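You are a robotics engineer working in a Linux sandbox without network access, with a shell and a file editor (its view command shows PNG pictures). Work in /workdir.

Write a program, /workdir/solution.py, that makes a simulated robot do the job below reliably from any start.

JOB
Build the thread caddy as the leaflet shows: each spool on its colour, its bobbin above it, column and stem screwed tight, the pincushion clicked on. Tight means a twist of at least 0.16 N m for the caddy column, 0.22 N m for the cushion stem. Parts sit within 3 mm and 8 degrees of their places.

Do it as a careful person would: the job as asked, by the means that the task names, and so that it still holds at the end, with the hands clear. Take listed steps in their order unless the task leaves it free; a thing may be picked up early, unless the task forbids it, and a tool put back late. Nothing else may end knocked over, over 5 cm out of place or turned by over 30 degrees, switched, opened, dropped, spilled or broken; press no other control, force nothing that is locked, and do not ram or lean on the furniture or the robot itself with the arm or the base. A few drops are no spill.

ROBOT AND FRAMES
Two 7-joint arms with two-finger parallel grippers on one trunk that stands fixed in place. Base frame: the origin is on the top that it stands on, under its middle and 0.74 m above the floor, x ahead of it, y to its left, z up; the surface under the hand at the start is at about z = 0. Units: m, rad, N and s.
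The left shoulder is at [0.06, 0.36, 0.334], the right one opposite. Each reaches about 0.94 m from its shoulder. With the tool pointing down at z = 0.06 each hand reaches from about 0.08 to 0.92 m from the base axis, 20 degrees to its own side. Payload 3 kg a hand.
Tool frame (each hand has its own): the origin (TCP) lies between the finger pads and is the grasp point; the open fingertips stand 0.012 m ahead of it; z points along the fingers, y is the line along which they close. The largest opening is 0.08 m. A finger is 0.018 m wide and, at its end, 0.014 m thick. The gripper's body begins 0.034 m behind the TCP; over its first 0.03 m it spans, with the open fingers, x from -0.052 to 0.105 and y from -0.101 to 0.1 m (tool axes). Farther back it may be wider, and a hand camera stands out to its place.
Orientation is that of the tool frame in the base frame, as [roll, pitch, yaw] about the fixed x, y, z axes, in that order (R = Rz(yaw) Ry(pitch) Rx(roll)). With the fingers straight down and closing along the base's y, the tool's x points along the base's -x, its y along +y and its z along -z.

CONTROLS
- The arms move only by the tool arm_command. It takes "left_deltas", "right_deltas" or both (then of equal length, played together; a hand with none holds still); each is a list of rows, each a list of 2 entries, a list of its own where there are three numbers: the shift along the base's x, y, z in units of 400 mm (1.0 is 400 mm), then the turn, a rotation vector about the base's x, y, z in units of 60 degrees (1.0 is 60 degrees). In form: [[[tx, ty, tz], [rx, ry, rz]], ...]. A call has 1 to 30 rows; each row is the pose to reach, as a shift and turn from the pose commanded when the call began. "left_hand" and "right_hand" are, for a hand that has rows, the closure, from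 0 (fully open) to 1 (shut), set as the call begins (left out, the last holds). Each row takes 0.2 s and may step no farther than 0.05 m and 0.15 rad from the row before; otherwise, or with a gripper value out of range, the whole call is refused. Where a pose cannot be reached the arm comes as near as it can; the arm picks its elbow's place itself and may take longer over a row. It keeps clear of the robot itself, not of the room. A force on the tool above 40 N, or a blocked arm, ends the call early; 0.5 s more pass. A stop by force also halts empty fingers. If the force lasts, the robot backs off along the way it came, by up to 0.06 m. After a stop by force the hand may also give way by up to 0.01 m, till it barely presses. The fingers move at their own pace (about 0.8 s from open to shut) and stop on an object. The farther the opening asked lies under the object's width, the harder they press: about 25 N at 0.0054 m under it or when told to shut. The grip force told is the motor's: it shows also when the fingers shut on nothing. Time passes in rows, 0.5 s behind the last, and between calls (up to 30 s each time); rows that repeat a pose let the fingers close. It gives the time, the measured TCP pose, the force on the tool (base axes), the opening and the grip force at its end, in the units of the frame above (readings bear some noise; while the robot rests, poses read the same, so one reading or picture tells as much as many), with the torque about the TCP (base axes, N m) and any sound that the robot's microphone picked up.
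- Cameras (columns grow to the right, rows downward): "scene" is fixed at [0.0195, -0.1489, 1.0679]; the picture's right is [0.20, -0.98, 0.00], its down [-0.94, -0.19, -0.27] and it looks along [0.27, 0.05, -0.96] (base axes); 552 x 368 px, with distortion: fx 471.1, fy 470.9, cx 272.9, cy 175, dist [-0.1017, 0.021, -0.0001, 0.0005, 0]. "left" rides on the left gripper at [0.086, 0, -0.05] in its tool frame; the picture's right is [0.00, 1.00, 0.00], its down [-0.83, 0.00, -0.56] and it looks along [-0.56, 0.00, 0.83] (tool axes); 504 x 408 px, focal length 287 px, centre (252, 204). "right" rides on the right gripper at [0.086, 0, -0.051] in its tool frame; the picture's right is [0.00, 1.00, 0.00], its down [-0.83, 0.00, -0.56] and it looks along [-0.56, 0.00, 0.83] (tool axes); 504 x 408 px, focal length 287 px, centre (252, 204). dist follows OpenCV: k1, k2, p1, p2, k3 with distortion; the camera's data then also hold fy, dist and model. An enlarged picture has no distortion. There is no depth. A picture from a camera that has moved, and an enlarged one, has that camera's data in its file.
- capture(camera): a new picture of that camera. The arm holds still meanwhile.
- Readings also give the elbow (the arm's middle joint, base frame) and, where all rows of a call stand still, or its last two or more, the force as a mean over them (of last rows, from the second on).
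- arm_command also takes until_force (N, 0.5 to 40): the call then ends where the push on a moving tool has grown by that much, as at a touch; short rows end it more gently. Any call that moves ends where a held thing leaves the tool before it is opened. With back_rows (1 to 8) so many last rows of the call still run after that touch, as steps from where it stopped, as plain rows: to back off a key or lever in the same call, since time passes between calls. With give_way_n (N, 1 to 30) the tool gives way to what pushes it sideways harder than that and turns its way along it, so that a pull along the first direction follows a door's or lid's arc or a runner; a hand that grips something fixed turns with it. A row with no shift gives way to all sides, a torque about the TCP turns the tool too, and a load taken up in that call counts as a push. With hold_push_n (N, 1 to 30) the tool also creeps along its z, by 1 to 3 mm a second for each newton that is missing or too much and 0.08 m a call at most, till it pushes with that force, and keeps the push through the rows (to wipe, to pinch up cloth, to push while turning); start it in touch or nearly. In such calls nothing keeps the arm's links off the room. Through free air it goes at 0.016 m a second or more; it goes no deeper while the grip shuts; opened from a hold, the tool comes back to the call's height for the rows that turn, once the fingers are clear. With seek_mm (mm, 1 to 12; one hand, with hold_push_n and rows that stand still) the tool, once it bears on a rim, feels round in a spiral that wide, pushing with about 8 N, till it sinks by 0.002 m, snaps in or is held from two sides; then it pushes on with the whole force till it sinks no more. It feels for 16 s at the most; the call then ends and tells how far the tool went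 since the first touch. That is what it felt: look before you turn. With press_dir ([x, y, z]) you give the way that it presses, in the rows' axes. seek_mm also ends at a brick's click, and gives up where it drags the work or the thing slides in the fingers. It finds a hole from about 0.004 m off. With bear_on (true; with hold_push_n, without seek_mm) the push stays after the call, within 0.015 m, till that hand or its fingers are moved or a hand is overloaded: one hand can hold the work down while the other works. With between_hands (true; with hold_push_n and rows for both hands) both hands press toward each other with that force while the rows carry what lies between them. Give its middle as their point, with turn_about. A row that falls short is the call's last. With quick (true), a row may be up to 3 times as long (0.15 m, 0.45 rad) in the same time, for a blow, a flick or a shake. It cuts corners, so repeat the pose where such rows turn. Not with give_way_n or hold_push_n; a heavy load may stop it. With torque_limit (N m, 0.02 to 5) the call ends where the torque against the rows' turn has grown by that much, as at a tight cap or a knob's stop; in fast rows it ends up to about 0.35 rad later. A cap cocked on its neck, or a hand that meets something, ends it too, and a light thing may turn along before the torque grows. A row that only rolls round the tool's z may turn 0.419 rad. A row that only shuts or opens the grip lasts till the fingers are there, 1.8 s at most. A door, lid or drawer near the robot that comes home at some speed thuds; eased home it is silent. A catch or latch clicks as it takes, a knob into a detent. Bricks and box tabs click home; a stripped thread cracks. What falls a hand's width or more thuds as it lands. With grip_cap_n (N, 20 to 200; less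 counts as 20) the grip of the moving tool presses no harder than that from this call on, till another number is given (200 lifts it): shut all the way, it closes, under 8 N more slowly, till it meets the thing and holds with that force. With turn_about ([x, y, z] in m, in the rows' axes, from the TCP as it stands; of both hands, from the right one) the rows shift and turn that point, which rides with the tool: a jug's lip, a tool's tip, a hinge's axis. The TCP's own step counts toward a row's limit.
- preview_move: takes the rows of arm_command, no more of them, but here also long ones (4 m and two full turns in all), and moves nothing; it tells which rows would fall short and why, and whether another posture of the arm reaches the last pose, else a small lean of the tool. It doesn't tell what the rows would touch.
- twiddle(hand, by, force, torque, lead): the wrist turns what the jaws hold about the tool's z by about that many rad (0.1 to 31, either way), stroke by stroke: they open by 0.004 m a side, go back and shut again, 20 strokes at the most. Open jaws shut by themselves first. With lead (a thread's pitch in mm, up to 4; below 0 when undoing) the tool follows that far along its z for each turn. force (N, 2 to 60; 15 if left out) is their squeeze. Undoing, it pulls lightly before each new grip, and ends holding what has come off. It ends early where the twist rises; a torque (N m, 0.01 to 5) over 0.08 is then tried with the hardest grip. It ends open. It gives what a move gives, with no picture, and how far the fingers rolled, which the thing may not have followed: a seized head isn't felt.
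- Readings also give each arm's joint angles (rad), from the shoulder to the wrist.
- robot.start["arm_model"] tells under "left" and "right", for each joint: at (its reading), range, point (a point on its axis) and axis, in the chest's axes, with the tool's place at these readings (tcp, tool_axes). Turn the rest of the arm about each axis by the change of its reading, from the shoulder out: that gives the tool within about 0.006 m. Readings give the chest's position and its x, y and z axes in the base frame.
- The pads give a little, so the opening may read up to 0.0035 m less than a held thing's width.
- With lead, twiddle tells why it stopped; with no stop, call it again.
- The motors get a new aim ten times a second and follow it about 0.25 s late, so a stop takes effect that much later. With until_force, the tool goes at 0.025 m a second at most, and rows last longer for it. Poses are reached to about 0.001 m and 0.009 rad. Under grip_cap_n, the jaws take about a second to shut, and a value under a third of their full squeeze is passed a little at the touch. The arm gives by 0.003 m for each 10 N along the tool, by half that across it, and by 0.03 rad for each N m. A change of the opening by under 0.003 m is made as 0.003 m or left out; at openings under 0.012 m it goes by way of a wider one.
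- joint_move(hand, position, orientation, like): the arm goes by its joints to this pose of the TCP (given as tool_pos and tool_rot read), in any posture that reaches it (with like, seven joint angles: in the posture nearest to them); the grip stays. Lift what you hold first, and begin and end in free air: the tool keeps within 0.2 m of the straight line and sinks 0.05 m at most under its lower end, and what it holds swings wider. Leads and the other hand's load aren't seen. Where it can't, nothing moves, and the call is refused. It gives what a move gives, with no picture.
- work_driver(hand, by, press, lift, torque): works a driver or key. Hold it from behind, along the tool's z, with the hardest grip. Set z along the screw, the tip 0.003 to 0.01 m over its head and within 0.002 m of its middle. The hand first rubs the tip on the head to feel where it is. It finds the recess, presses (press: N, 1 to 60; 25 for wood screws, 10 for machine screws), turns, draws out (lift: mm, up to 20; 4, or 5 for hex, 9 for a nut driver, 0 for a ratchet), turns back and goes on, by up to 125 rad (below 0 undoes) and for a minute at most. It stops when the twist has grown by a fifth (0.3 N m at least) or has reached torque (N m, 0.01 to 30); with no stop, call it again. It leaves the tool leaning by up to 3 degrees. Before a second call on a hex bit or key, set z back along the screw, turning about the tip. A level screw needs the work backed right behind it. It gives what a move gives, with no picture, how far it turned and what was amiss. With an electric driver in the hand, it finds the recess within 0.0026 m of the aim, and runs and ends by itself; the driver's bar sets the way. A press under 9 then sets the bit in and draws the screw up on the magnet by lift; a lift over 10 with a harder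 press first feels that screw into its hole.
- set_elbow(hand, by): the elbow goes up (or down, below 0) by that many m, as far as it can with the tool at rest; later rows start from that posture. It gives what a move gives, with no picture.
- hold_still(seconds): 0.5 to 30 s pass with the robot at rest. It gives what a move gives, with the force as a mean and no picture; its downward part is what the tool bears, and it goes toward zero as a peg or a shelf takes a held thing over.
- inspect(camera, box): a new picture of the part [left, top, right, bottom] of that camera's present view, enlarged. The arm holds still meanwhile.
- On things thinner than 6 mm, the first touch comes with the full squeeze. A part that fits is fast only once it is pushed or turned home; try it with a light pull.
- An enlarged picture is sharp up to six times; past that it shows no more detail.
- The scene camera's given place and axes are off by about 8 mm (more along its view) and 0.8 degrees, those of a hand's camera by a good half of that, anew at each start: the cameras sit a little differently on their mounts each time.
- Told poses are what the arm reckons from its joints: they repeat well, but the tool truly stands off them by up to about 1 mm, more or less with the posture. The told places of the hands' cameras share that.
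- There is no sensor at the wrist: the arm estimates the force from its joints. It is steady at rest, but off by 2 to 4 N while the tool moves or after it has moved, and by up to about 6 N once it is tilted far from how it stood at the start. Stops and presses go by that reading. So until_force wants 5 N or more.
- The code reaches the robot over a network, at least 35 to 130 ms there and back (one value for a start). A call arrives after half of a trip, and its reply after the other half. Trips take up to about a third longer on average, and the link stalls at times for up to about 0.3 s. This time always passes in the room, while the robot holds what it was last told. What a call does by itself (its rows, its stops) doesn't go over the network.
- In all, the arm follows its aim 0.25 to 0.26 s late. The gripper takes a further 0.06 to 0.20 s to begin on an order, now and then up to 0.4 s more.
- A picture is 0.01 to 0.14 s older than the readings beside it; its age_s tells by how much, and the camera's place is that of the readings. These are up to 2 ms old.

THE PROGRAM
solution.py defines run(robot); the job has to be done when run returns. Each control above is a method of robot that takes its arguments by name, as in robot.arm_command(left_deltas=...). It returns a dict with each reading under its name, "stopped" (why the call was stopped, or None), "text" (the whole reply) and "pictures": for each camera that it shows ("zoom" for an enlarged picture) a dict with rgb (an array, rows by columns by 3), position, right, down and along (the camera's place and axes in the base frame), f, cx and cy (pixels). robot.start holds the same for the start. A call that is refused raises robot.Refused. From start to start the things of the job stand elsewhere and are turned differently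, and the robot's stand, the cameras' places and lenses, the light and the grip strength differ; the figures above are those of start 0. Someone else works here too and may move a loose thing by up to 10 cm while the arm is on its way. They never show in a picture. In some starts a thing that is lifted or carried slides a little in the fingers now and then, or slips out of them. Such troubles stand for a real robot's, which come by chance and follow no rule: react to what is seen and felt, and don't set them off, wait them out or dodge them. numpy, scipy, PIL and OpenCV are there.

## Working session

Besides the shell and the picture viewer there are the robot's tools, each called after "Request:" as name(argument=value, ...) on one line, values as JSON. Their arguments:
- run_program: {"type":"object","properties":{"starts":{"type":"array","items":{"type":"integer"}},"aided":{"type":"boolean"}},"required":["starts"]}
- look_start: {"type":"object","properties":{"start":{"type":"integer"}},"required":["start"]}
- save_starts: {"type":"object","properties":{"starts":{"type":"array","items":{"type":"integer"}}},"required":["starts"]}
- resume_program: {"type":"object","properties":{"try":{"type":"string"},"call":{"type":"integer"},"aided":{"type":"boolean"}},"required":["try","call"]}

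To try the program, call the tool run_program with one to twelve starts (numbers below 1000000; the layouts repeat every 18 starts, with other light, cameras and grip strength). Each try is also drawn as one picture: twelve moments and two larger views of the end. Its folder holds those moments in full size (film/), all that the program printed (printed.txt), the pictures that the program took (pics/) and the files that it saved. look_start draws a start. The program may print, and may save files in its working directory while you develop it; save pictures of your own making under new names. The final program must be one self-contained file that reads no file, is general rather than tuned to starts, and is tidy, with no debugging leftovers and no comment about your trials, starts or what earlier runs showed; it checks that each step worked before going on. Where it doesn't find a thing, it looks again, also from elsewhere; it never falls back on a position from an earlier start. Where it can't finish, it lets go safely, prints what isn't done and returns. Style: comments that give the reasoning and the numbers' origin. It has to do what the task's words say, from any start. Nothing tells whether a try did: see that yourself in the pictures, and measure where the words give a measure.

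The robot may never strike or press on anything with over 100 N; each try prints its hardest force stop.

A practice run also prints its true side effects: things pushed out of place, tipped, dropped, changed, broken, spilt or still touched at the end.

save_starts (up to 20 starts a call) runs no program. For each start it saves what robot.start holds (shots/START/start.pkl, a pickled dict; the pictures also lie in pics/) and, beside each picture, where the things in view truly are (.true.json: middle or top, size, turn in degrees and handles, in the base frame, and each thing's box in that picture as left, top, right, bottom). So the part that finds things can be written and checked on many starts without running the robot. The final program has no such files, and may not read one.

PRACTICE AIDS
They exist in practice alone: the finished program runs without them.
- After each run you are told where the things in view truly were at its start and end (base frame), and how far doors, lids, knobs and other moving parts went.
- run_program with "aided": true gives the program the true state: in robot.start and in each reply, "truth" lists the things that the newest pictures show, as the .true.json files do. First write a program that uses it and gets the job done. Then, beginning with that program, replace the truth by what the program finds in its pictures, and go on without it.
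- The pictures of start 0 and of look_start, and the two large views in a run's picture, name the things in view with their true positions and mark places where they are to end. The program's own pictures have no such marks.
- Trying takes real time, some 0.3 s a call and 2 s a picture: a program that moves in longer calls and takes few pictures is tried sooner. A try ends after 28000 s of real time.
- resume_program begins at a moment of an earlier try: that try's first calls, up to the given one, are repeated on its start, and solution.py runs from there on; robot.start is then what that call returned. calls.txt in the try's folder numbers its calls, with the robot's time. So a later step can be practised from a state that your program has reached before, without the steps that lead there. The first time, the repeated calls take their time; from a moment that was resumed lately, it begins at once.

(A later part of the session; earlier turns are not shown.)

View /workdir/tmp/a.png

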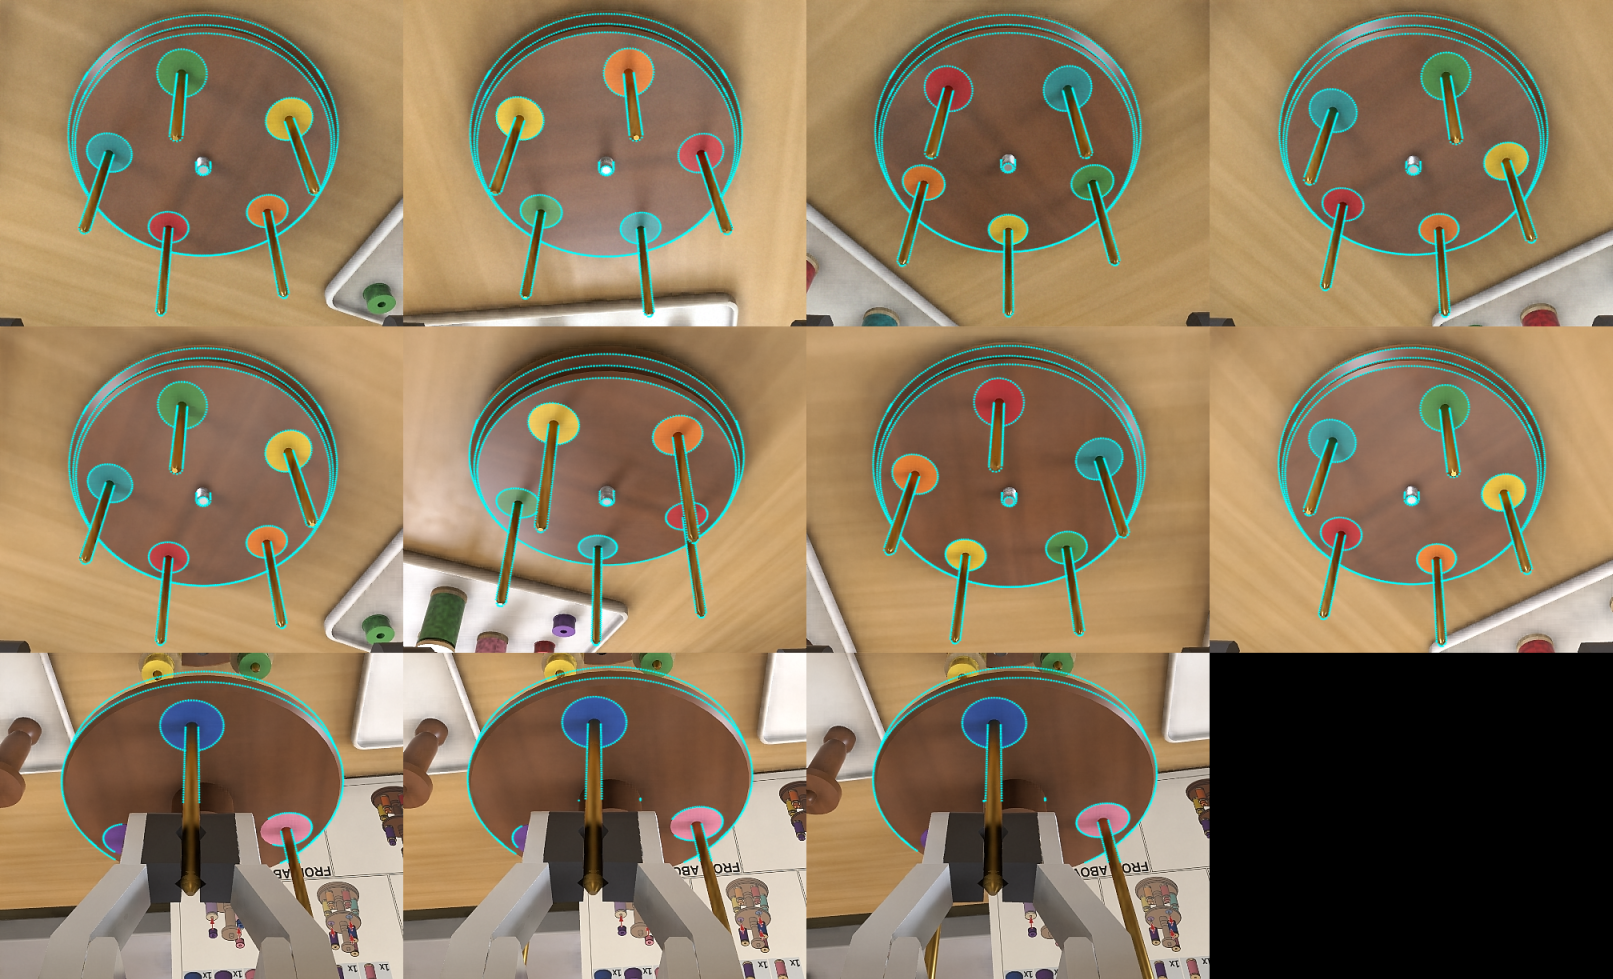

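```bash
cd /workdir; md5sum solution.py tmp/final_run47.py; wc -l src/*; diff -r src tmp/src_run47; cat src/80_job.py
```

```text
97975e49c59fca282859a9b68132e27b  solution.py
97975e49c59fca282859a9b68132e27b  tmp/final_run47.py
   143 src/00_head.py
   205 src/10_shapes.py
   182 src/20_view.py
   280 src/30_find.py
   135 src/40_chain.py
   196 src/50_scene.py
   284 src/60_arm.py
   322 src/70_plan.py
   141 src/75_look.py
   367 src/80_job.py
  2255 total
diff -r src/75_look.py tmp/src_run47/75_look.py
51,52c51,52
<     """How the load sits in the fingers. It can only have slid or swung in the pads' plane, and the tier
<     can also have turned about the peg that it is held by. A wide search follows if a narrow one leaves doubt."""
---
>     """How the load sits in the fingers. It can only have slid or swung in the pads' plane;
>     a wide search follows if a narrow one leaves doubt."""
60,64c60
<         turns = [spin(Y, angle) for angle in np.arange(-swing, swing, 0.02)]
<         if part.keyed:
<             turns += [spin(Y, angle) @ spin(arm.hold.axis, twist)
<                       for angle in (-0.03, 0, 0.03) for twist in np.arange(-swing / 2, swing / 2, 0.015)]
<         guesses = [tool * Pose(0 * Z, R) * arm.hold for R in turns]
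---
>         guesses = [tool * Pose(0 * Z, spin(Y, angle)) * arm.hold for angle in np.arange(-swing, swing, 0.02)]
# ---------------------------------------------------------------- handling

# Where a part misses its pin, it is tried this far to each side: bore and chamfer forgive 1.7 mm.
PECKS = [0 * Z, 0 * Z, *(1.5 * MM * toward(a) for a in np.radians([0, 180, 90, 270]))]


def withdraw(way):
    arm = way.arm
    arm.move(Pose(at_height(arm.aim.p, max(arm.aim.p[2], arm.chain.pose(way.above).p[2])), arm.aim.R))


def grip(part, way):
    arm = way.arm
    arm.other.park()
    part.pose = planned = way.tool * way.hold
    arm.set_gap(opening(part, way.hold))
    with arm.attempt(way.tool):
        arm.travel(way.above)
        locate(arm, part, 0.010)
        if part.apart(part.pose, planned) > 6 * MM:
            raise Setback(f"the {part.name} has been moved")
        tool = part.pose * way.hold.inverse()
        arm.check_way(arm.line(tool))
        # A second look from just above it is sharper, and shows whether it is still there.
        near = (part.pose(part.skin)[:, 2].max() + 0.025 - tool.p[2]) * Z
        arm.descend(tool.shifted(near))
        locate(arm, part, 0.003)
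        tool = part.pose * way.hold.inverse()
        arm.settle(tool.shifted(near - 0.008 * Z))
        arm.descend(tool)
        arm.set_gap(0)
        arm.load, arm.hold, arm.heard, part.pose = part, arm.tool.inverse() * part.pose, "", None
        arm.check_grip()


def let_go(arm, part, place):
    arm.set_gap(opening(part, arm.hold))
    arm.load, part.pose = None, place


def destination(arm, spot, wanted):
    """Where the load goes (None for its place) and by which approach. If it can't
    get where it was meant to go as it is held now, it is set down for a new grip."""
    first, arms = [spot] if spot or arm.load is wanted else [], [arm, arm.other]
    for spot in first + free_spots(arms, arm.load)[:25] + beds(arms, arm.load):
        if way := way_to_put(arm, arm.load, arm.hold, spot, 2 * WORST):
            return spot, way
    raise Setback(f"there is no way to put the {arm.load.name} anywhere")


def deliver(arm, spot, wanted):
    """Carries the load over its destination and puts it there, planning anew whenever it has slid."""
    part = arm.load
    arm.other.park()
    measure_hold(arm)
    for _ in range(6):
        spot, way = destination(arm, spot, wanted)
        with arm.attempt(way.tool):
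            arm.travel(way.above)
        measure_hold(arm)
        if as_planned(way) and (set_down(way, spot) if spot else put_on(way)):
            return withdraw(way)
    raise Setback(f"the {part.name} keeps sliding in the fingers")


def as_planned(way):
    return way.arm.load.apart(way.arm.hold, way.hold) < 3 * MM


def set_down(way, spot):
    arm = way.arm
    spot = Pose(spot.p, (way.tool * way.hold).R)
    tool = tool_for(arm, spot).shifted(way.drop * Z)
    with arm.attempt(way.tool):
        arm.check_way(arm.line(tool))
    arm.descend(tool.shifted(0.012 * Z))
    if arm.feel(tool.shifted(-0.5 * MM * Z), 3 * MM) > 4 * MM:
        raise Setback(f"the spot for the {arm.load.name} is not free")
    let_go(arm, arm.load, spot)
    return True


def put_on(way):
    """Brings the load onto the tip of its pin and then home. Tells False if it slid before that."""
    arm, part = way.arm, way.arm.load
    # It is tried this far past the tip, and has missed if it doesn't get half of its free way. That way
    # is only 3 mm for the stem and 4 to 5 mm for column and cushion: then a thread or the catch stops them.
    depth = 6 * MM if part.kind in FASTENED else 8 * MM
    missed = 4.5 * MM if part.kind == "stem" else 3.9 * MM
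    for peck in PECKS:
        over = tool_for(arm, part.home).shifted((part.pin + LOOK_RISE) * Z)
        pose = lookout(arm, over, part.home(circle(5 * MM, part.pin, 8)), arm.scene.near(part.home.p, part.anchor))
        with arm.attempt(way.tool):
            arm.check_way(arm.line(pose))
        arm.move(pose)
        measure_hold(arm)
        if not as_planned(way):
            return False
        measure_anchor(arm, part)
        tool = tool_for(arm, part.home).shifted(peck)
        if norm((tool.p - arm.aim.p)[:2]) > 5 * MM:
            arm.move(Pose(at_height(tool.p, arm.aim.p[2]), tool.R))
        with arm.attempt(way.tool):
            arm.check_way(arm.line(tool.shifted(way.drop * Z)))
        arm.settle(tool.shifted((part.pin + 3 * MM) * Z))
        if arm.feel(tool.shifted((part.pin - depth) * Z), 1.5 * MM) < missed:
            if part.kind in SCREWS and not in_line(arm.hold):
                let_go(arm, part, Pose((arm.tool * arm.hold).p))  # it stands on its stud, to be gripped anew
            else:
                seat(arm, tool.shifted(way.drop * Z))
            return True
        arm.move(tool.shifted((part.pin + LOOK_RISE) * Z))
    arm.shunned.append(way.tool)
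    deliver(arm, None, None)  # it may not sit in the fingers as it seems to, so it is set down for a new grip
    raise Setback(f"the {part.name} does not find its pin")


def seat(arm, tool):
    """Takes a load that is on its pin the rest of the way, toward this tool pose, and lets it go.
    Unless it was felt or heard to go all the way home, a look has to show that."""
    part = arm.load
    try:
        if part.kind in FASTENED:
            part.fitted = screw(arm) if part.kind in SCREWS else click(arm)
        else:
            # Slowly, and not quite onto its seat, so that it doesn't knock. It slides the rest once it is let go.
            arm.feel(tool.shifted(MM * Z), 3 * MM)
    finally:
        let_go(arm, part, part.home)  # in any case, or the hand might lift the whole caddy by it
    arm.move(arm.aim.shifted(max(0.04, part.pin) * Z))
    if not part.fitted:
        check_seat(arm, part)


def screw(arm):
    """Screws the load tight, and tells whether that took all the turns of its thread.
    Both threads are M8, with a pitch of 1.25 mm, and are tight after 25 rad."""
    def twiddle(by, torque, force):
        reply = arm.call("twiddle", hand=arm.hand, by=by, force=force, torque=torque, lead=1.25)
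        arm.aim = arm.tool
        rolled.append(reply.get("fingers rolled", 0))
        return "rose to the torque" in (reply["stopped"] or "")

    part, rolled = arm.load, []
    arm.press(6)
    # The twist builds up over the last 50 degrees. One more stroke takes up the rest of them; else
    # the stem would later turn the column on, and the tier with it. The slim column needs the
    # hardest grip for that, and may slip even so. On the stem that grip would turn the whole caddy.
    tight, firm = SCREWS[part.kind], 60 if part.kind == "column" else 20
    if not any(twiddle(30, tight, 20) and (twiddle(1, 0.32, firm) or twiddle(6, tight, firm)) for _ in range(4)):
        raise Setback(f"the {part.name} does not get tight")
    return 24 < sum(rolled) < 28


def click(arm):
    """Presses ever harder until the catch is heard, then eases off so that the arm won't spring down."""
    def clicked(force):
        arm.press(force)
        return "snap" in arm.heard or "click" in arm.heard

    done = any(clicked(force) for force in (12, 18, 24, 30, 30))
    arm.press(4)
    if not done:
        raise Setback("the cushion does not click on")
    return True


# ---------------------------------------------------------------- the job

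# Places of the TCP, heading and pitch from which the cameras see the whole table
# from two sides, well above the leaflet.
STATIONS = {"left": (((0.40, 0.45, 0.36), 0, -0.45), ((0.40, 0.12, 0.36), 0, -0.45),
                     ((0.42, 0.00, 0.37), np.pi, -0.15), ((0.42, 0.40, 0.37), np.pi, -0.15)),
            "right": (((0.40, -0.30, 0.36), 0, -0.45), ((0.40, 0.00, 0.36), 0, -0.45),
                      ((0.42, 0.20, 0.37), np.pi, -0.15), ((0.42, -0.25, 0.37), np.pi, -0.15))}


class Job:
    def __init__(self, robot):
        readings = dict(robot.start)
        self.scene = Scene(robot.start)
        self.arms = left, right = [Arm(robot, hand, readings, self.scene) for hand in HANDS]
        left.other, right.other = right, left
        self.troubled = False  # whether things may no longer be as they were last seen

    @property
    def holder(self):
        return next((arm for arm in self.arms if arm.load), None)

    @property
    def missing(self):
        return [p for p in self.scene.parts if p.pose is None and all(arm.load is not p for arm in self.arms)]

    def visit(self, arm, posture):
        """Takes the arm to the posture, if there is one, and tells whether it got there. The other arm makes way."""
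        if posture is None:
            return False
        arm.other.park()
        try:
            with arm.attempt(arm.chain.pose(posture)):
                arm.travel(posture)
        except Detour:
            return False
        return True

    def overview(self, arm):
        views = []
        for place, heading, pitch in STATIONS[arm.hand]:
            postures = arm.chain.postures(Pose(place, hand_axes(heading, pitch)))
            if self.visit(arm, postures[arm.chain.strain(postures).argmin()]):
                views.append(arm.look())
        return views or [arm.look()]

    def survey(self):
        """The first look at the table, which also calibrates the hands' cameras on the base."""
        scene, base = self.scene, self.scene.base
        for arm in self.arms:
            arm.rise()
        views = {arm: self.overview(arm) for arm in self.arms}
        everything = sum(views.values(), [])
        scene.find_caddy(everything)
        for arm in self.arms:
            arm.mount, base.pose = calibrate(views[arm], base)
        scene.find_surroundings(everything)
        # Near views from four sides tell a shift of the camera from a turn of it.
        for arm in reversed(self.arms):
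            for heading in np.radians([180, 90, 0, -90]):
                if self.visit(arm, viewpoint(arm, base.pose([0.04 * Z]), 0.24, heading + np.radians([0, -30, 30]))):
                    views[arm].append(arm.look(base.pose(base.skin)))
            arm.mount, base.pose = calibrate(views[arm], base)
        scene.find_parts(everything)
        self.search(everything)

    def close_up(self, points, others):
        """Brings a camera close to the points, in clear view of them, and gives its arm; or None."""
        arms = sorted(self.arms, key=lambda arm: (arm.load is not None, norm(arm.tool.p - points[0])))
        for distance, arm in itertools.product((0.2, 0.24, 0.3, 0.38), arms):
            if self.visit(arm, viewpoint(arm, points, distance, HEADINGS[::3], others)):
                return arm
        return None

    def follow_hunches(self, views, kind, tried):
        """From afar a fallen part shows too few edges to be sure of, so each likely place is looked at
        closely. That look also decides between the hunches for one place, as for standing and lying."""
        def taken(pose):
            return any(o.kind == kind and o.covers(pose(part.middle)) for o in others)

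        scene, wanted = self.scene, [p for p in self.missing if p.kind == kind]
        hunches = scene.hunches(views, wanted) if wanted else []
        for hunch in hunches:
            part, middle, others = wanted[0], hunch(wanted[0].middle), scene.near(hunch.p)
            if taken(hunch) or any(part.apart(hunch, pose) < 6 * MM for pose in tried):
                continue
            tried.append(hunch)
            if arm := self.close_up(middle + circle(0.008, 0, 4), others):
                view = arm.look(surroundings(part, hunch))
                rivals = [recognise(view, part, rival, others + arm.carried) for rival in hunches
                          if norm(rival(part.middle) - middle) < 10 * MM]
                score, pose = max(rivals, key=lambda rival: rival[0])
                if score > FOUND and not taken(pose):  # a fit can slide onto a known neighbour
                    scene.assign([view, *views], wanted, [pose])
            if not (wanted := [p for p in self.missing if p.kind == kind]):
                break

    def search(self, views):
        """Finds the missing parts by these views, or else from more places, near the base first."""
        targets = [np.array([[x, y, 0]]) for x in (0.1, 0.3, 0.5) for y in np.arange(-0.6, 0.61, 0.2)]
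        targets.sort(key=lambda target: norm(target[0] - self.scene.base.pose.p))
        tried = {kind: [] for kind in LARGE_FIRST}
        for batch in (targets[:7], targets[7:14], targets[14:], []):
            for kind in LARGE_FIRST:
                self.follow_hunches(views, kind, tried[kind])
            if not self.missing:
                return
            views = []
            for target in sorted(batch, key=lambda target: -target[0, 1]):
                arm = self.arms[0 if target[0, 1] > 0.1 else 1]
                if self.visit(arm, viewpoint(arm, target, 0.3, HEADINGS[::4])):
                    views.append(arm.look())

    def recover(self, wanted):
        """After a setback nothing is taken for granted: not the grip, nor any loose thing's place."""
        self.arms[0].call("hold_still", seconds=1.0)
        for arm in self.arms:
            with suppress(Setback):
                arm.check_grip()
        if wanted in self.missing:
            wanted.pose = wanted.home  # it may have slid down its pin, so the hands keep clear until that is known
        for arm in self.arms:
            arm.rise()
        views = sum((self.overview(arm) for arm in self.arms), [])
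        self.scene.check(views)
        # From afar, a bare dot can pass for a part on its pin.
        if wanted.on_pin and (arm := self.close_up(top_of(wanted), self.scene.near(wanted.home.p, wanted))):
            measure_anchor(arm, wanted)
            wanted.pose = look_at_pin(arm, wanted)
        self.search(views)

    def advance(self, part):
        """One transfer toward fitting the part."""
        if self.holder:
            return deliver(self.holder, None, part)
        if part.pose is None:
            raise Setback(f"the {part.name} is not to be found")
        if part.on_pin:
            return self.complete(part)
        transfer = plan(self.arms, part)
        if transfer is None:
            raise Setback(f"no grip reaches the {part.name}")
        grip(transfer.part, transfer.take)
        withdraw(transfer.take)
        deliver(transfer.take.arm, transfer.spot, part)

    def complete(self, part):
        """Finishes a part that was left on its pin. It isn't lifted, for it may have taken hold."""
        if part.kind not in FASTENED and part.apart(part.pose, part.home) < 2.5 * MM:
            part.pose, part.fitted = Pose(part.home.p, part.pose.R), True
            return
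        ways = ways_to_take(self.arms, part, TILTS[:1] if part.kind in SCREWS else TILTS)
        if not ways:
            raise Setback(f"no grip reaches the {part.name}")
        arm = ways[0].arm
        grip(part, ways[0])
        seat(arm, arm.aim.shifted((part.home.p - (arm.tool * arm.hold).p)[2] * Z))
        withdraw(ways[0])

    def fit(self, part):
        """Tells whether the part got to its place. A hard one takes up to five transfers and
        as many detours; the other rounds are spare, unless they keep ending in the same way."""
        reasons = []
        for _ in range(20):
            try:
                if not self.scene.table:
                    self.survey()
                elif self.troubled:
                    self.recover(part)
                self.troubled = False
                self.advance(part)
            except Detour as detour:
                print(f"{part.name}: {detour}")
            except (Setback, ValueError) as setback:  # the latter if a picture leaves a fit without a solution
                print(f"{part.name}: {setback}")
                self.troubled = True
                reasons.append(str(setback))
            if part.fitted or (len(reasons) >= 5 and len(set(reasons[-5:])) == 1):
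                break
        return part.fitted

    def finish(self):
        """Sets down whatever is still held and takes the hands out of the way, in up to three tries each."""
        for arm in self.arms * 3:
            try:
                if arm.load:
                    deliver(arm, None, None)
                arm.park()
            except Setback as setback:
                print(f"{arm.hand} arm: {setback}")


def run(robot):
    job = Job(robot)
    for part in job.scene.parts:
        if not job.fit(part):
            break
    job.finish()
    undone = [part.name for part in job.scene.parts if not part.fitted]
    print("Not done: " + ", ".join(undone) if undone else "The caddy is built.")
```

```bash
cd /workdir; cat src/70_plan.py; cat dev/y2.py
```

```text
# ---------------------------------------------------------------- choosing grips

HEADINGS = np.radians(np.arange(0, 360, 10))
# Tilts of the fingers against the vertical. At the last ones the camera or the hand's back just clears the table.
TILTS = (0, -0.25, 0.25, -0.5, 0.5, -0.7, 0.7, -0.92, 0.92, -1.06, 1.06, 0.56, 0.6, -0.86, -0.96)
STEEPEST = 1.15  # tilted any farther, the hand's body would lie on the table
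# Costs: 1 stands for 8 mm of room beside the hand. A transfer under EASY is taken
# as it is, or under RIGHTING if the hand has to tilt by a right angle to stand the part up.
# An approach over WORST is worth its risk only if there is no other, and then up to LAST_RESORT.
EASY, RIGHTING, WORST, LAST_RESORT = 4.0, 5.5, 6.0, 10.0
ROOMY = 0.07  # free space round a spot in which a leaning hand can work
LOOK_RISE = 0.025  # from this far over its pin a held spool no longer hides the pin's tip
# N m that the wrist has to feel: a quarter more than the task asks, for its estimate is rough.
SCREWS = {"column": 0.20, "stem": 0.28}
FASTENED = (*SCREWS, "cushion")
# The TCP's height on a part, and its width there. The pads reach from 12 mm ahead of
# the TCP to 7 mm behind it. The tier is taken by a peg: the palm does not fit between them.
GRIPS = {"spool": (0.045, 0.029), "bobbin": (0.015, 0.0205), "column": (0.091, 0.031),
         "stem": (0.078, 0.048), "cushion": (0.017, 0.049), "tier": (0.071, 0.005)}


def thickness(part, hold):
    """How far it keeps the pads apart, held by its two ends or else by its sides."""
    return part.length if abs(hold.axis[1]) > 0.7 else GRIPS[part.kind][1]


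def opening(part, hold):
    """Open jaws stand this far apart for it: 5 mm of play a side."""
    return thickness(part, hold) + 0.010


@dataclass
class Approach:
    """A way straight down to a tool pose, from a posture above it."""
    arm: Arm
    tool: Pose
    hold: Pose  # the part in tool axes
    above: np.ndarray
    cost: float
    drop: float = 0.0  # how far over its seat the part is let go


@dataclass
class Transfer:
    """One arm takes a part and puts it on a spot of the table, or else where it belongs."""
    part: Part
    take: Approach
    put: Approach
    spot: Pose = None

    @property
    def cost(self):
        return self.take.cost + self.put.cost


@contextmanager
def supposing(poses):
    """For planning: as if these parts stood at these poses, or (None) were gone."""
    real = {part: part.pose for part in poses}
    for part, pose in poses.items():
        part.pose = pose
    try:
        yield
    finally:
        for part, pose in real.items():
            part.pose = pose


def tops(balls):
    """Only the highest of the balls that stand over each square millimetre."""
    balls = balls[np.argsort(-balls[:, 2])]
    return balls[np.unique(np.round(balls[:, :2] / MM) @ [1, 1e4], return_index=True)[1]]


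def room_above(tool, boxes, balls):
    """The least clearance on the way straight down to a tool pose whose y is level. A ball
    that lies beyond a box in a level or downward direction does so all the way up."""
    down = np.arctan2(-tool.R[2, 0], -tool.R[2, 2])
    angles = np.clip(np.pi / 4 * (np.round(down / (np.pi / 4)) + np.arange(-3, 4)), down - np.pi / 2, down + np.pi / 2)
    directions = np.c_[np.sin(angles), np.cos(angles)]
    ends = dot(np.where(directions > 0, boxes[:, 1:, ::2], boxes[:, :1, ::2]), directions)
    centres = tool.local(balls[:, :3]).T
    beyond = ((directions @ centres[::2])[None] - ends[..., None]).max(1)
    beside = np.maximum(boxes[:, 0, 1:2] - centres[1], centres[1] - boxes[:, 1, 1:2])
    distance = np.sqrt((np.maximum(beyond, 0) ** 2 + np.maximum(beside, 0) ** 2).min(0)) - balls[:, 3]
    return distance.min(initial=AMPLE)


def best_approach(arm, part, options, watched, watch_from, limit):
    """The cheapest of the options (tool pose, hold) to come down to with open jaws, or
    None. Costs are for little room, a tilted hand, a strained arm, likeness to a try that
    failed, and watched points that the camera can't see when it is watch_from higher."""
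    scene, chain, boxes = arm.scene, arm.chain, hand_boxes(opening(part, options[0][1]))
    if lowest(options[0][0], HAND_BOXES) < scene.floor(watched.mean(0)) + 3 * MM:
        return None
    space, others = Space(arm, but=part), scene.near(watched[0], part)
    near = space.things[norm((space.things[:, :3] - watched[0])[:, :2]) < 0.25]
    near = tops(near[near[:, 2] + near[:, 3] > lowest(options[0][0], boxes) - 2 * MM])
    rated = []
    for tool, hold in options:
        pitch = np.pi - tool.lean
        cost = 1.25 * pitch ** 2 + 0.25 * (pitch > 0.1) + arm.misgiving(tool)
        if cost < limit and (room := room_above(tool, boxes, near)) > 2 * MM:
            rated.append((cost + 0.008 / room, tool, hold))
    best = None
    for cost, tool, hold in sorted(rated, key=lambda r: r[0]):
        postures = chain.postures(tool) if cost < limit else np.zeros((0, 7))
        postures = postures[np.argsort(chain.strain(postures))[:32:8]]
        postures = postures[cost + chain.strain(postures) < limit]
        if not len(postures) or clearance(tool, HAND_BOXES, space.robot) < HAND_KEEPS:
            continue
        eye = tool(CAMERA) + watch_from * Z
        cost += 2 * np.any([o.hides(watched, eye, o.pose, MM) for o in others] or [False], 0).mean()
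        loaded = np.vstack([boxes, load_box(part, hold)])
        starts = (tool.shifted(rise * Z) for rise in np.arange(watch_from, 0.3, 0.01) if cost < limit)
        start = next((s for s in starts if clearance(s, loaded, near, scene.safe_level) > 0.018), None)
        for q in postures if start else ():
            room = space.room(q, HAND_BOXES)
            if np.all(room > (2 * MM, 0)) and (above := chain.follow(q, start)) is not None:
                robot = min(room[1], space.room(above, HAND_BOXES)[1])
                total = cost + max(chain.strain(q), chain.strain(above)) + 40 * (AMPLE - HAND_KEEPS - robot)
                if robot > 0 and total < limit and space.room(above, loaded)[0] > 2 * MM:
                    best, limit = Approach(arm, tool, hold, above, total), total
                    break
    return best


def grips(part, tilt):
    """Sets of options (tool pose, hold) that close square to the part's axis, each with
    a cost. Within a set the part sits alike in the fingers."""
    def options(pose, attitudes, height, tips, back=0.0):
        """The TCP is at this height on the part, short of its axis by `back`; the fingertips keep off the floor."""
        tools = [Pose(pose(height * Z) - back * np.sign(pitch) * toward(heading), hand_axes(heading, pitch))
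                 for heading, pitch in attitudes if abs(pitch) < STEEPEST]
        tools = [t.shifted(max(0, floor + tips - lowest(t, finger_boxes(0))) * Z) for t in tools]
        return [(tool, tool.inverse() * pose) for tool in tools]

    def sets(pose):
        headings, height = (bearing(pose.axis), bearing(-pose.axis)), GRIPS[part.kind][0]
        attitudes = [(heading, tilt) for heading in HEADINGS] if pose.lean < 0.1 else list(
            zip(headings, (tilt - pose.lean, tilt + pose.lean)))
        if pose.lies:
            # By its head it can be stood up; by its middle or foot it can at least be laid elsewhere.
            places = [min(height, part.length), part.length / 2] + [4 * MM] * (part.kind in SCREWS)
            for heading, place, (cost, tips) in itertools.product(headings, places, ((0, 3), (0.8, 7.5), (2, 11.5))):
                if tips * MM < part.radius:
                    yield cost, options(pose, [(heading, tilt)], place, tips * MM)
                    # A spool or bobbin that has rolled up against something still has its ends free.
                    if part.colour and place == part.length / 2 and abs(pose.axis[2]) < 0.1:
                        yield cost + 2, options(pose, [(heading + np.pi / 2, tilt)], place, tips * MM)
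        elif part.kind == "tier":
            for at, attitude in itertools.product(UPPER.values(), attitudes[::3]):
                on_peg = options(pose * Pose(at_height(at, 0)), [attitude], height, 0)
                yield 0, [(tool, tool.inverse() * pose) for tool, _ in on_peg]
        elif part.kind == "bobbin":
            # The pads' edge crosses its axis 3 mm over its underside, or at most 8 mm: the hand stays
            # higher to clear a rim or spools, or a tilted one stops short to keep off a pedestal.
            corner = 0.012 * abs(np.sin(tilt)) - 0.009 * np.cos(tilt)
            for cost, tips, short in ((0, 3, 0), (0.5, 3, 3), (0.8, 5.5, 0), (1.5, 3, 5), (1.8, 5.5, 2.5), (2, 7.5, 0)):
                if abs(tilt) > 0.4 or not short:
                    back = corner + short * MM / np.tan(max(abs(tilt), 0.4))
                    yield cost, options(pose, attitudes, 0, tips * MM, max(back, 0))
        else:
            yield 0, options(pose, attitudes, height, 3 * MM)

    skin, poses = part.pose(part.skin), [part.pose]
    floor = skin[:, 2].min()
    if part.colour:  # spools and bobbins are alike at both ends
        poses.append(part.pose * Pose(part.length * Z, spin(X, np.pi)))
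    return [(cost, found) for pose in poses for cost, found in sets(pose)
            if found and clearance(found[0][0], HAND_BOXES, as_balls(skin)) > MM]


def ways_to_take(arms, part, tilts=TILTS, limit=WORST):
    """The best approach of each arm for each way of holding the part, the cheapest first."""
    ways, watched = [], part.pose(circle(part.radius, part.face, 8))
    for arm, tilt in itertools.product(arms, tilts):
        for cost, options in grips(part, tilt):
            if way := best_approach(arm, part, options, watched, 0.05, limit - cost):
                ways.append(replace(way, cost=way.cost + cost))
    return sorted(ways, key=lambda way: way.cost)


def way_to_put(arm, part, hold, spot=None, limit=WORST):
    """The best approach that brings the part, held like this, home or else to a spot."""
    home, pin = (part.home, part.pin) if spot is None else (spot, 0.02)
    turns = [0] if part.keyed and spot is None else HEADINGS
    if home.lies:  # the turn about the part's axis that brings the hand on top
        turns = [bearing(-home.R[2]) - bearing(hold.R[2])]
    # Where the palm would meet the stem's cap, a spool is let go short of its seat and slides
    # the rest. So is a bobbin, if the fingertips reach past it or the hand would meet the table.
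    best, drops = None, (0, 0.009, 0.018) if part.kind == "spool" and spot is None else (0,)
    if part.kind == "bobbin" and not home.lies:
        least = np.clip(2 * MM - lowest(hold.inverse(), finger_boxes(0)), 0, 0.011)
        drops = (least, 0.02) if spot else (least,)
    for drop in drops:
        options = [(home * Pose(drop * Z, spin(Z, a)) * hold.inverse(), hold) for a in turns]
        tool, bottom = options[0][0], home(part.skin)[:, 2].min()
        if np.pi - tool.lean < STEEPEST and lowest(tool, finger_boxes(0)) > bottom + MM:
            watched = home(circle(4 * MM, pin, 6))
            if way := best_approach(arm, part, options, watched, pin + LOOK_RISE - drop, limit - 100 * drop):
                best = replace(way, cost=way.cost + 100 * drop, drop=drop)
                limit = best.cost
    return best


def in_line(hold):
    """Whether the wrist's roll would turn the held part about its own axis."""
    return hold.axis[2] < -np.cos(0.03) and norm(hold.p[:2]) < 1.8 * MM


def best_transfer(part, takes, spot=None, limit=2 * WORST):
    best = None
    for take in takes:
        if put := take.cost < limit and way_to_put(take.arm, part, take.hold, spot, min(WORST, limit - take.cost)):
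            best = Transfer(part, take, put, spot)
            limit = best.cost
    return best


def free_spots(arms, part, spare=0.025):
    """Places to set a part down, in a tray or on the open table ahead of the base
    and to its right, with this much room all round; those that both arms reach well first."""
    scene = arms[0].scene
    grid = np.array([(x, y, 0) for x in np.arange(-2, 3) * 0.045 for y in np.arange(-2, 3) * 0.045])
    areas = [tray.pose for tray in scene.trays] + [scene.base.pose * Pose((0.2, y, 0)) for y in (0, -0.225)]
    points = np.vstack([area(grid) for area in areas])
    balls = np.vstack([scene.balls(part), Space(arms[0]).robot])
    balls = balls[balls[:, 2] - balls[:, 3] < 0.25]

    def awkward(point):
        room = (norm((balls[:, :3] - point)[:, :2]) - balls[:, 3]).min() - part.radius
        reach = max(abs(norm((point - arm.chain.shoulder)[:2]) - 0.52) for arm in arms)
        return reach + 0.003 / room if room > spare else np.inf

    return [Pose(at_height(p, scene.floor(p))) for p in sorted(points, key=awkward) if awkward(p) < np.inf]


def beds(arms, part):
    """Poses in which a part can be laid down in the open, with room for a leaning hand to stand it up."""
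    rests = fallen(part)
    rests += [rest * Pose(part.length * Z, spin(X, np.pi)) for rest in rests if part.colour]
    return [resting(part, rest.shifted(spot.p), spot.p[2])
            for spot in free_spots(arms, part, ROOMY)[:3] for rest in rests[::4]]


def plan(arms, part):
    """The next transfer toward fitting the part. Mostly a nearly upright hand can take it straight to its place."""
    return (best_transfer(part, ways_to_take(arms, part, TILTS[:3]), limit=2.0)
            or hard_transfer(arms, part, WORST) or hard_transfer(arms, part, LAST_RESORT))


def hard_transfer(arms, part, limit):
    """To its place if any grip makes that easy, else by way of a better spot,
    else a neighbour that is in the way goes aside first."""
    takes = ways_to_take(arms, part, TILTS, limit)
    best = best_transfer(part, takes)
    cost = best.cost if best else np.inf
    if cost < (RIGHTING if part.pose.lies else EASY):
        return best
    first = righting(arms, part, takes) if part.pose.lies else relay(arms, part, takes, cost - 1)
    return first or clearing(arms, part, takes[0].cost - 1.5 if takes else limit) or best


def relay(arms, part, takes, limit):
    """A transfer to a spot from which the part gets home, if both together cost less than the limit."""
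    for spot in free_spots(arms, part)[:6]:
        if first := best_transfer(part, takes, spot, limit - 1):
            with supposing({part: spot}):
                if best_transfer(part, ways_to_take(arms, part, TILTS[:5]), limit=min(WORST, limit - first.cost)):
                    return first
    return None


def righting(arms, part, takes):
    """A transfer that stands a fallen part up, or else lays it where that can be done."""
    def stand_up(ways, limit):
        return next(filter(None, (best_transfer(part, ways, spot, limit) for spot in spots)), None)

    spots = (free_spots(arms, part, ROOMY) or free_spots(arms, part))[:3]
    if transfer := stand_up(takes, RIGHTING):
        return transfer
    for bed in beds(arms, part):
        if transfer := best_transfer(part, takes, bed):
            with supposing({part: bed}):
                if stand_up(ways_to_take(arms, part, TILTS[4:8]), RIGHTING - 0.5):
                    return transfer
    return stand_up(takes, 2 * WORST)


def clearing(arms, part, limit):
    """A transfer that takes a loose neighbour out of the way of an approach cheaper than the limit."""
    loose = [p for p in arms[0].scene.near(part.pose.p, part) if not p.fitted]
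    with supposing(dict.fromkeys(loose)):
        takes = ways_to_take(arms, part)
    if not takes or takes[0].cost >= limit:
        return None
    boxes = hand_boxes(opening(part, takes[0].hold))
    room = {p: room_above(takes[0].tool, boxes, as_balls(p.pose(p.skin))) for p in loose}
    for neighbour in sorted((p for p in loose if room[p] < 0.008), key=room.get):
        ways = ways_to_take(arms, neighbour)
        for spot in [s for s in free_spots(arms, neighbour) if norm(s.p - part.pose.p) > 0.16][:4]:
            if transfer := best_transfer(neighbour, ways, spot):
                return transfer
    return None


def viewpoint(arm, points, distance, headings, others=()):
    """An easy posture in which the camera is aimed at the points from this far, past the others; or None."""
    space, options = Space(arm), []
    for heading, pitch in itertools.product(headings, (0, -0.25, 0.25, -0.5)):
        axes = hand_axes(heading, pitch)
        tool = Pose(points.mean(0) - axes @ (CAMERA + distance * CAMERA_AXIS), axes)
        postures = arm.chain.postures(tool)
        if len(postures) and not any(o.hides(points, tool(CAMERA), o.pose, MM).any() for o in others):
            q = postures[arm.chain.strain(postures).argmin()]
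            if tool.p[0] > arm.chain.shoulder[0] and space.room(q, arm.boxes(), arm.scene.safe_level).min() > 0.02:
                options.append((arm.chain.strain(q) + abs(pitch) + arm.misgiving(tool), q))
    cost, q = min(options, key=lambda o: o[0], default=(np.inf, None))
    return q if cost < 2 else None


from v1 import *
import t as T_,time
sc,V,M=cache(47,139); part=upto(sc,'column'); part.pose=Pose(*pickle.load(open('../tmp/col139.pkl','rb')))
job=Job(FakeRobot(139)); job.scene=sc
for a in job.arms: a.scene=sc
D=lambda w:(w.arm.hand,round(float(w.cost),1),round(np.degrees(bearing(-w.tool.R[:,0]))),round(float(np.arcsin(-w.tool.R[2,0])),2),round(part.pose.local(w.tool.p)[2]*1e3))
v=uview(47,139,'184_zoom','right',M['right']); s,q=recognise(v,part,part.pose.shifted(-.008*X),[]); part.pose=sc.grounded(part,q)

pickle.dump((part.pose.p,part.pose.R),open('../tmp/col139r.pkl','wb'))
for hd,tilt,place in [(hd,t,p) for hd,ts in ((-1,(.25,.37,.5)),(1,(-.7,-.8))) for t in ts for p in (.091,.108)]:
    tool=Pose(part.pose(place*Z),hand_axes(bearing(hd*part.pose.axis),tilt)); line=f'{hd} {tilt} {place} above {room_above(tool,hand_boxes(.041),POST[POST[:,2]>0])*1e3:.0f}'
    for a in job.arms:
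        sp=Space(a,but=part); P=a.chain.postures(tool); P=P[np.argsort(a.chain.strain(P))]; line+=f' | {a.hand} {len(P)} hand {clearance(tool,HAND_BOXES,sp.robot)*1e3:.0f}'
        R=np.array([sp.room(q,HAND_BOXES) for q in P[::3]])
        if len(P): k=R.min(1).argmax(); line+=f' first {a.chain.strain(P[0]):.1f} {R[0]*1e3} best #{3*k} {a.chain.strain(P[3*k]):.1f} {R[k]*1e3} up {a.chain.follow(P[3*k],tool.shifted(.13*Z)) is not None}'
    print(line)
```

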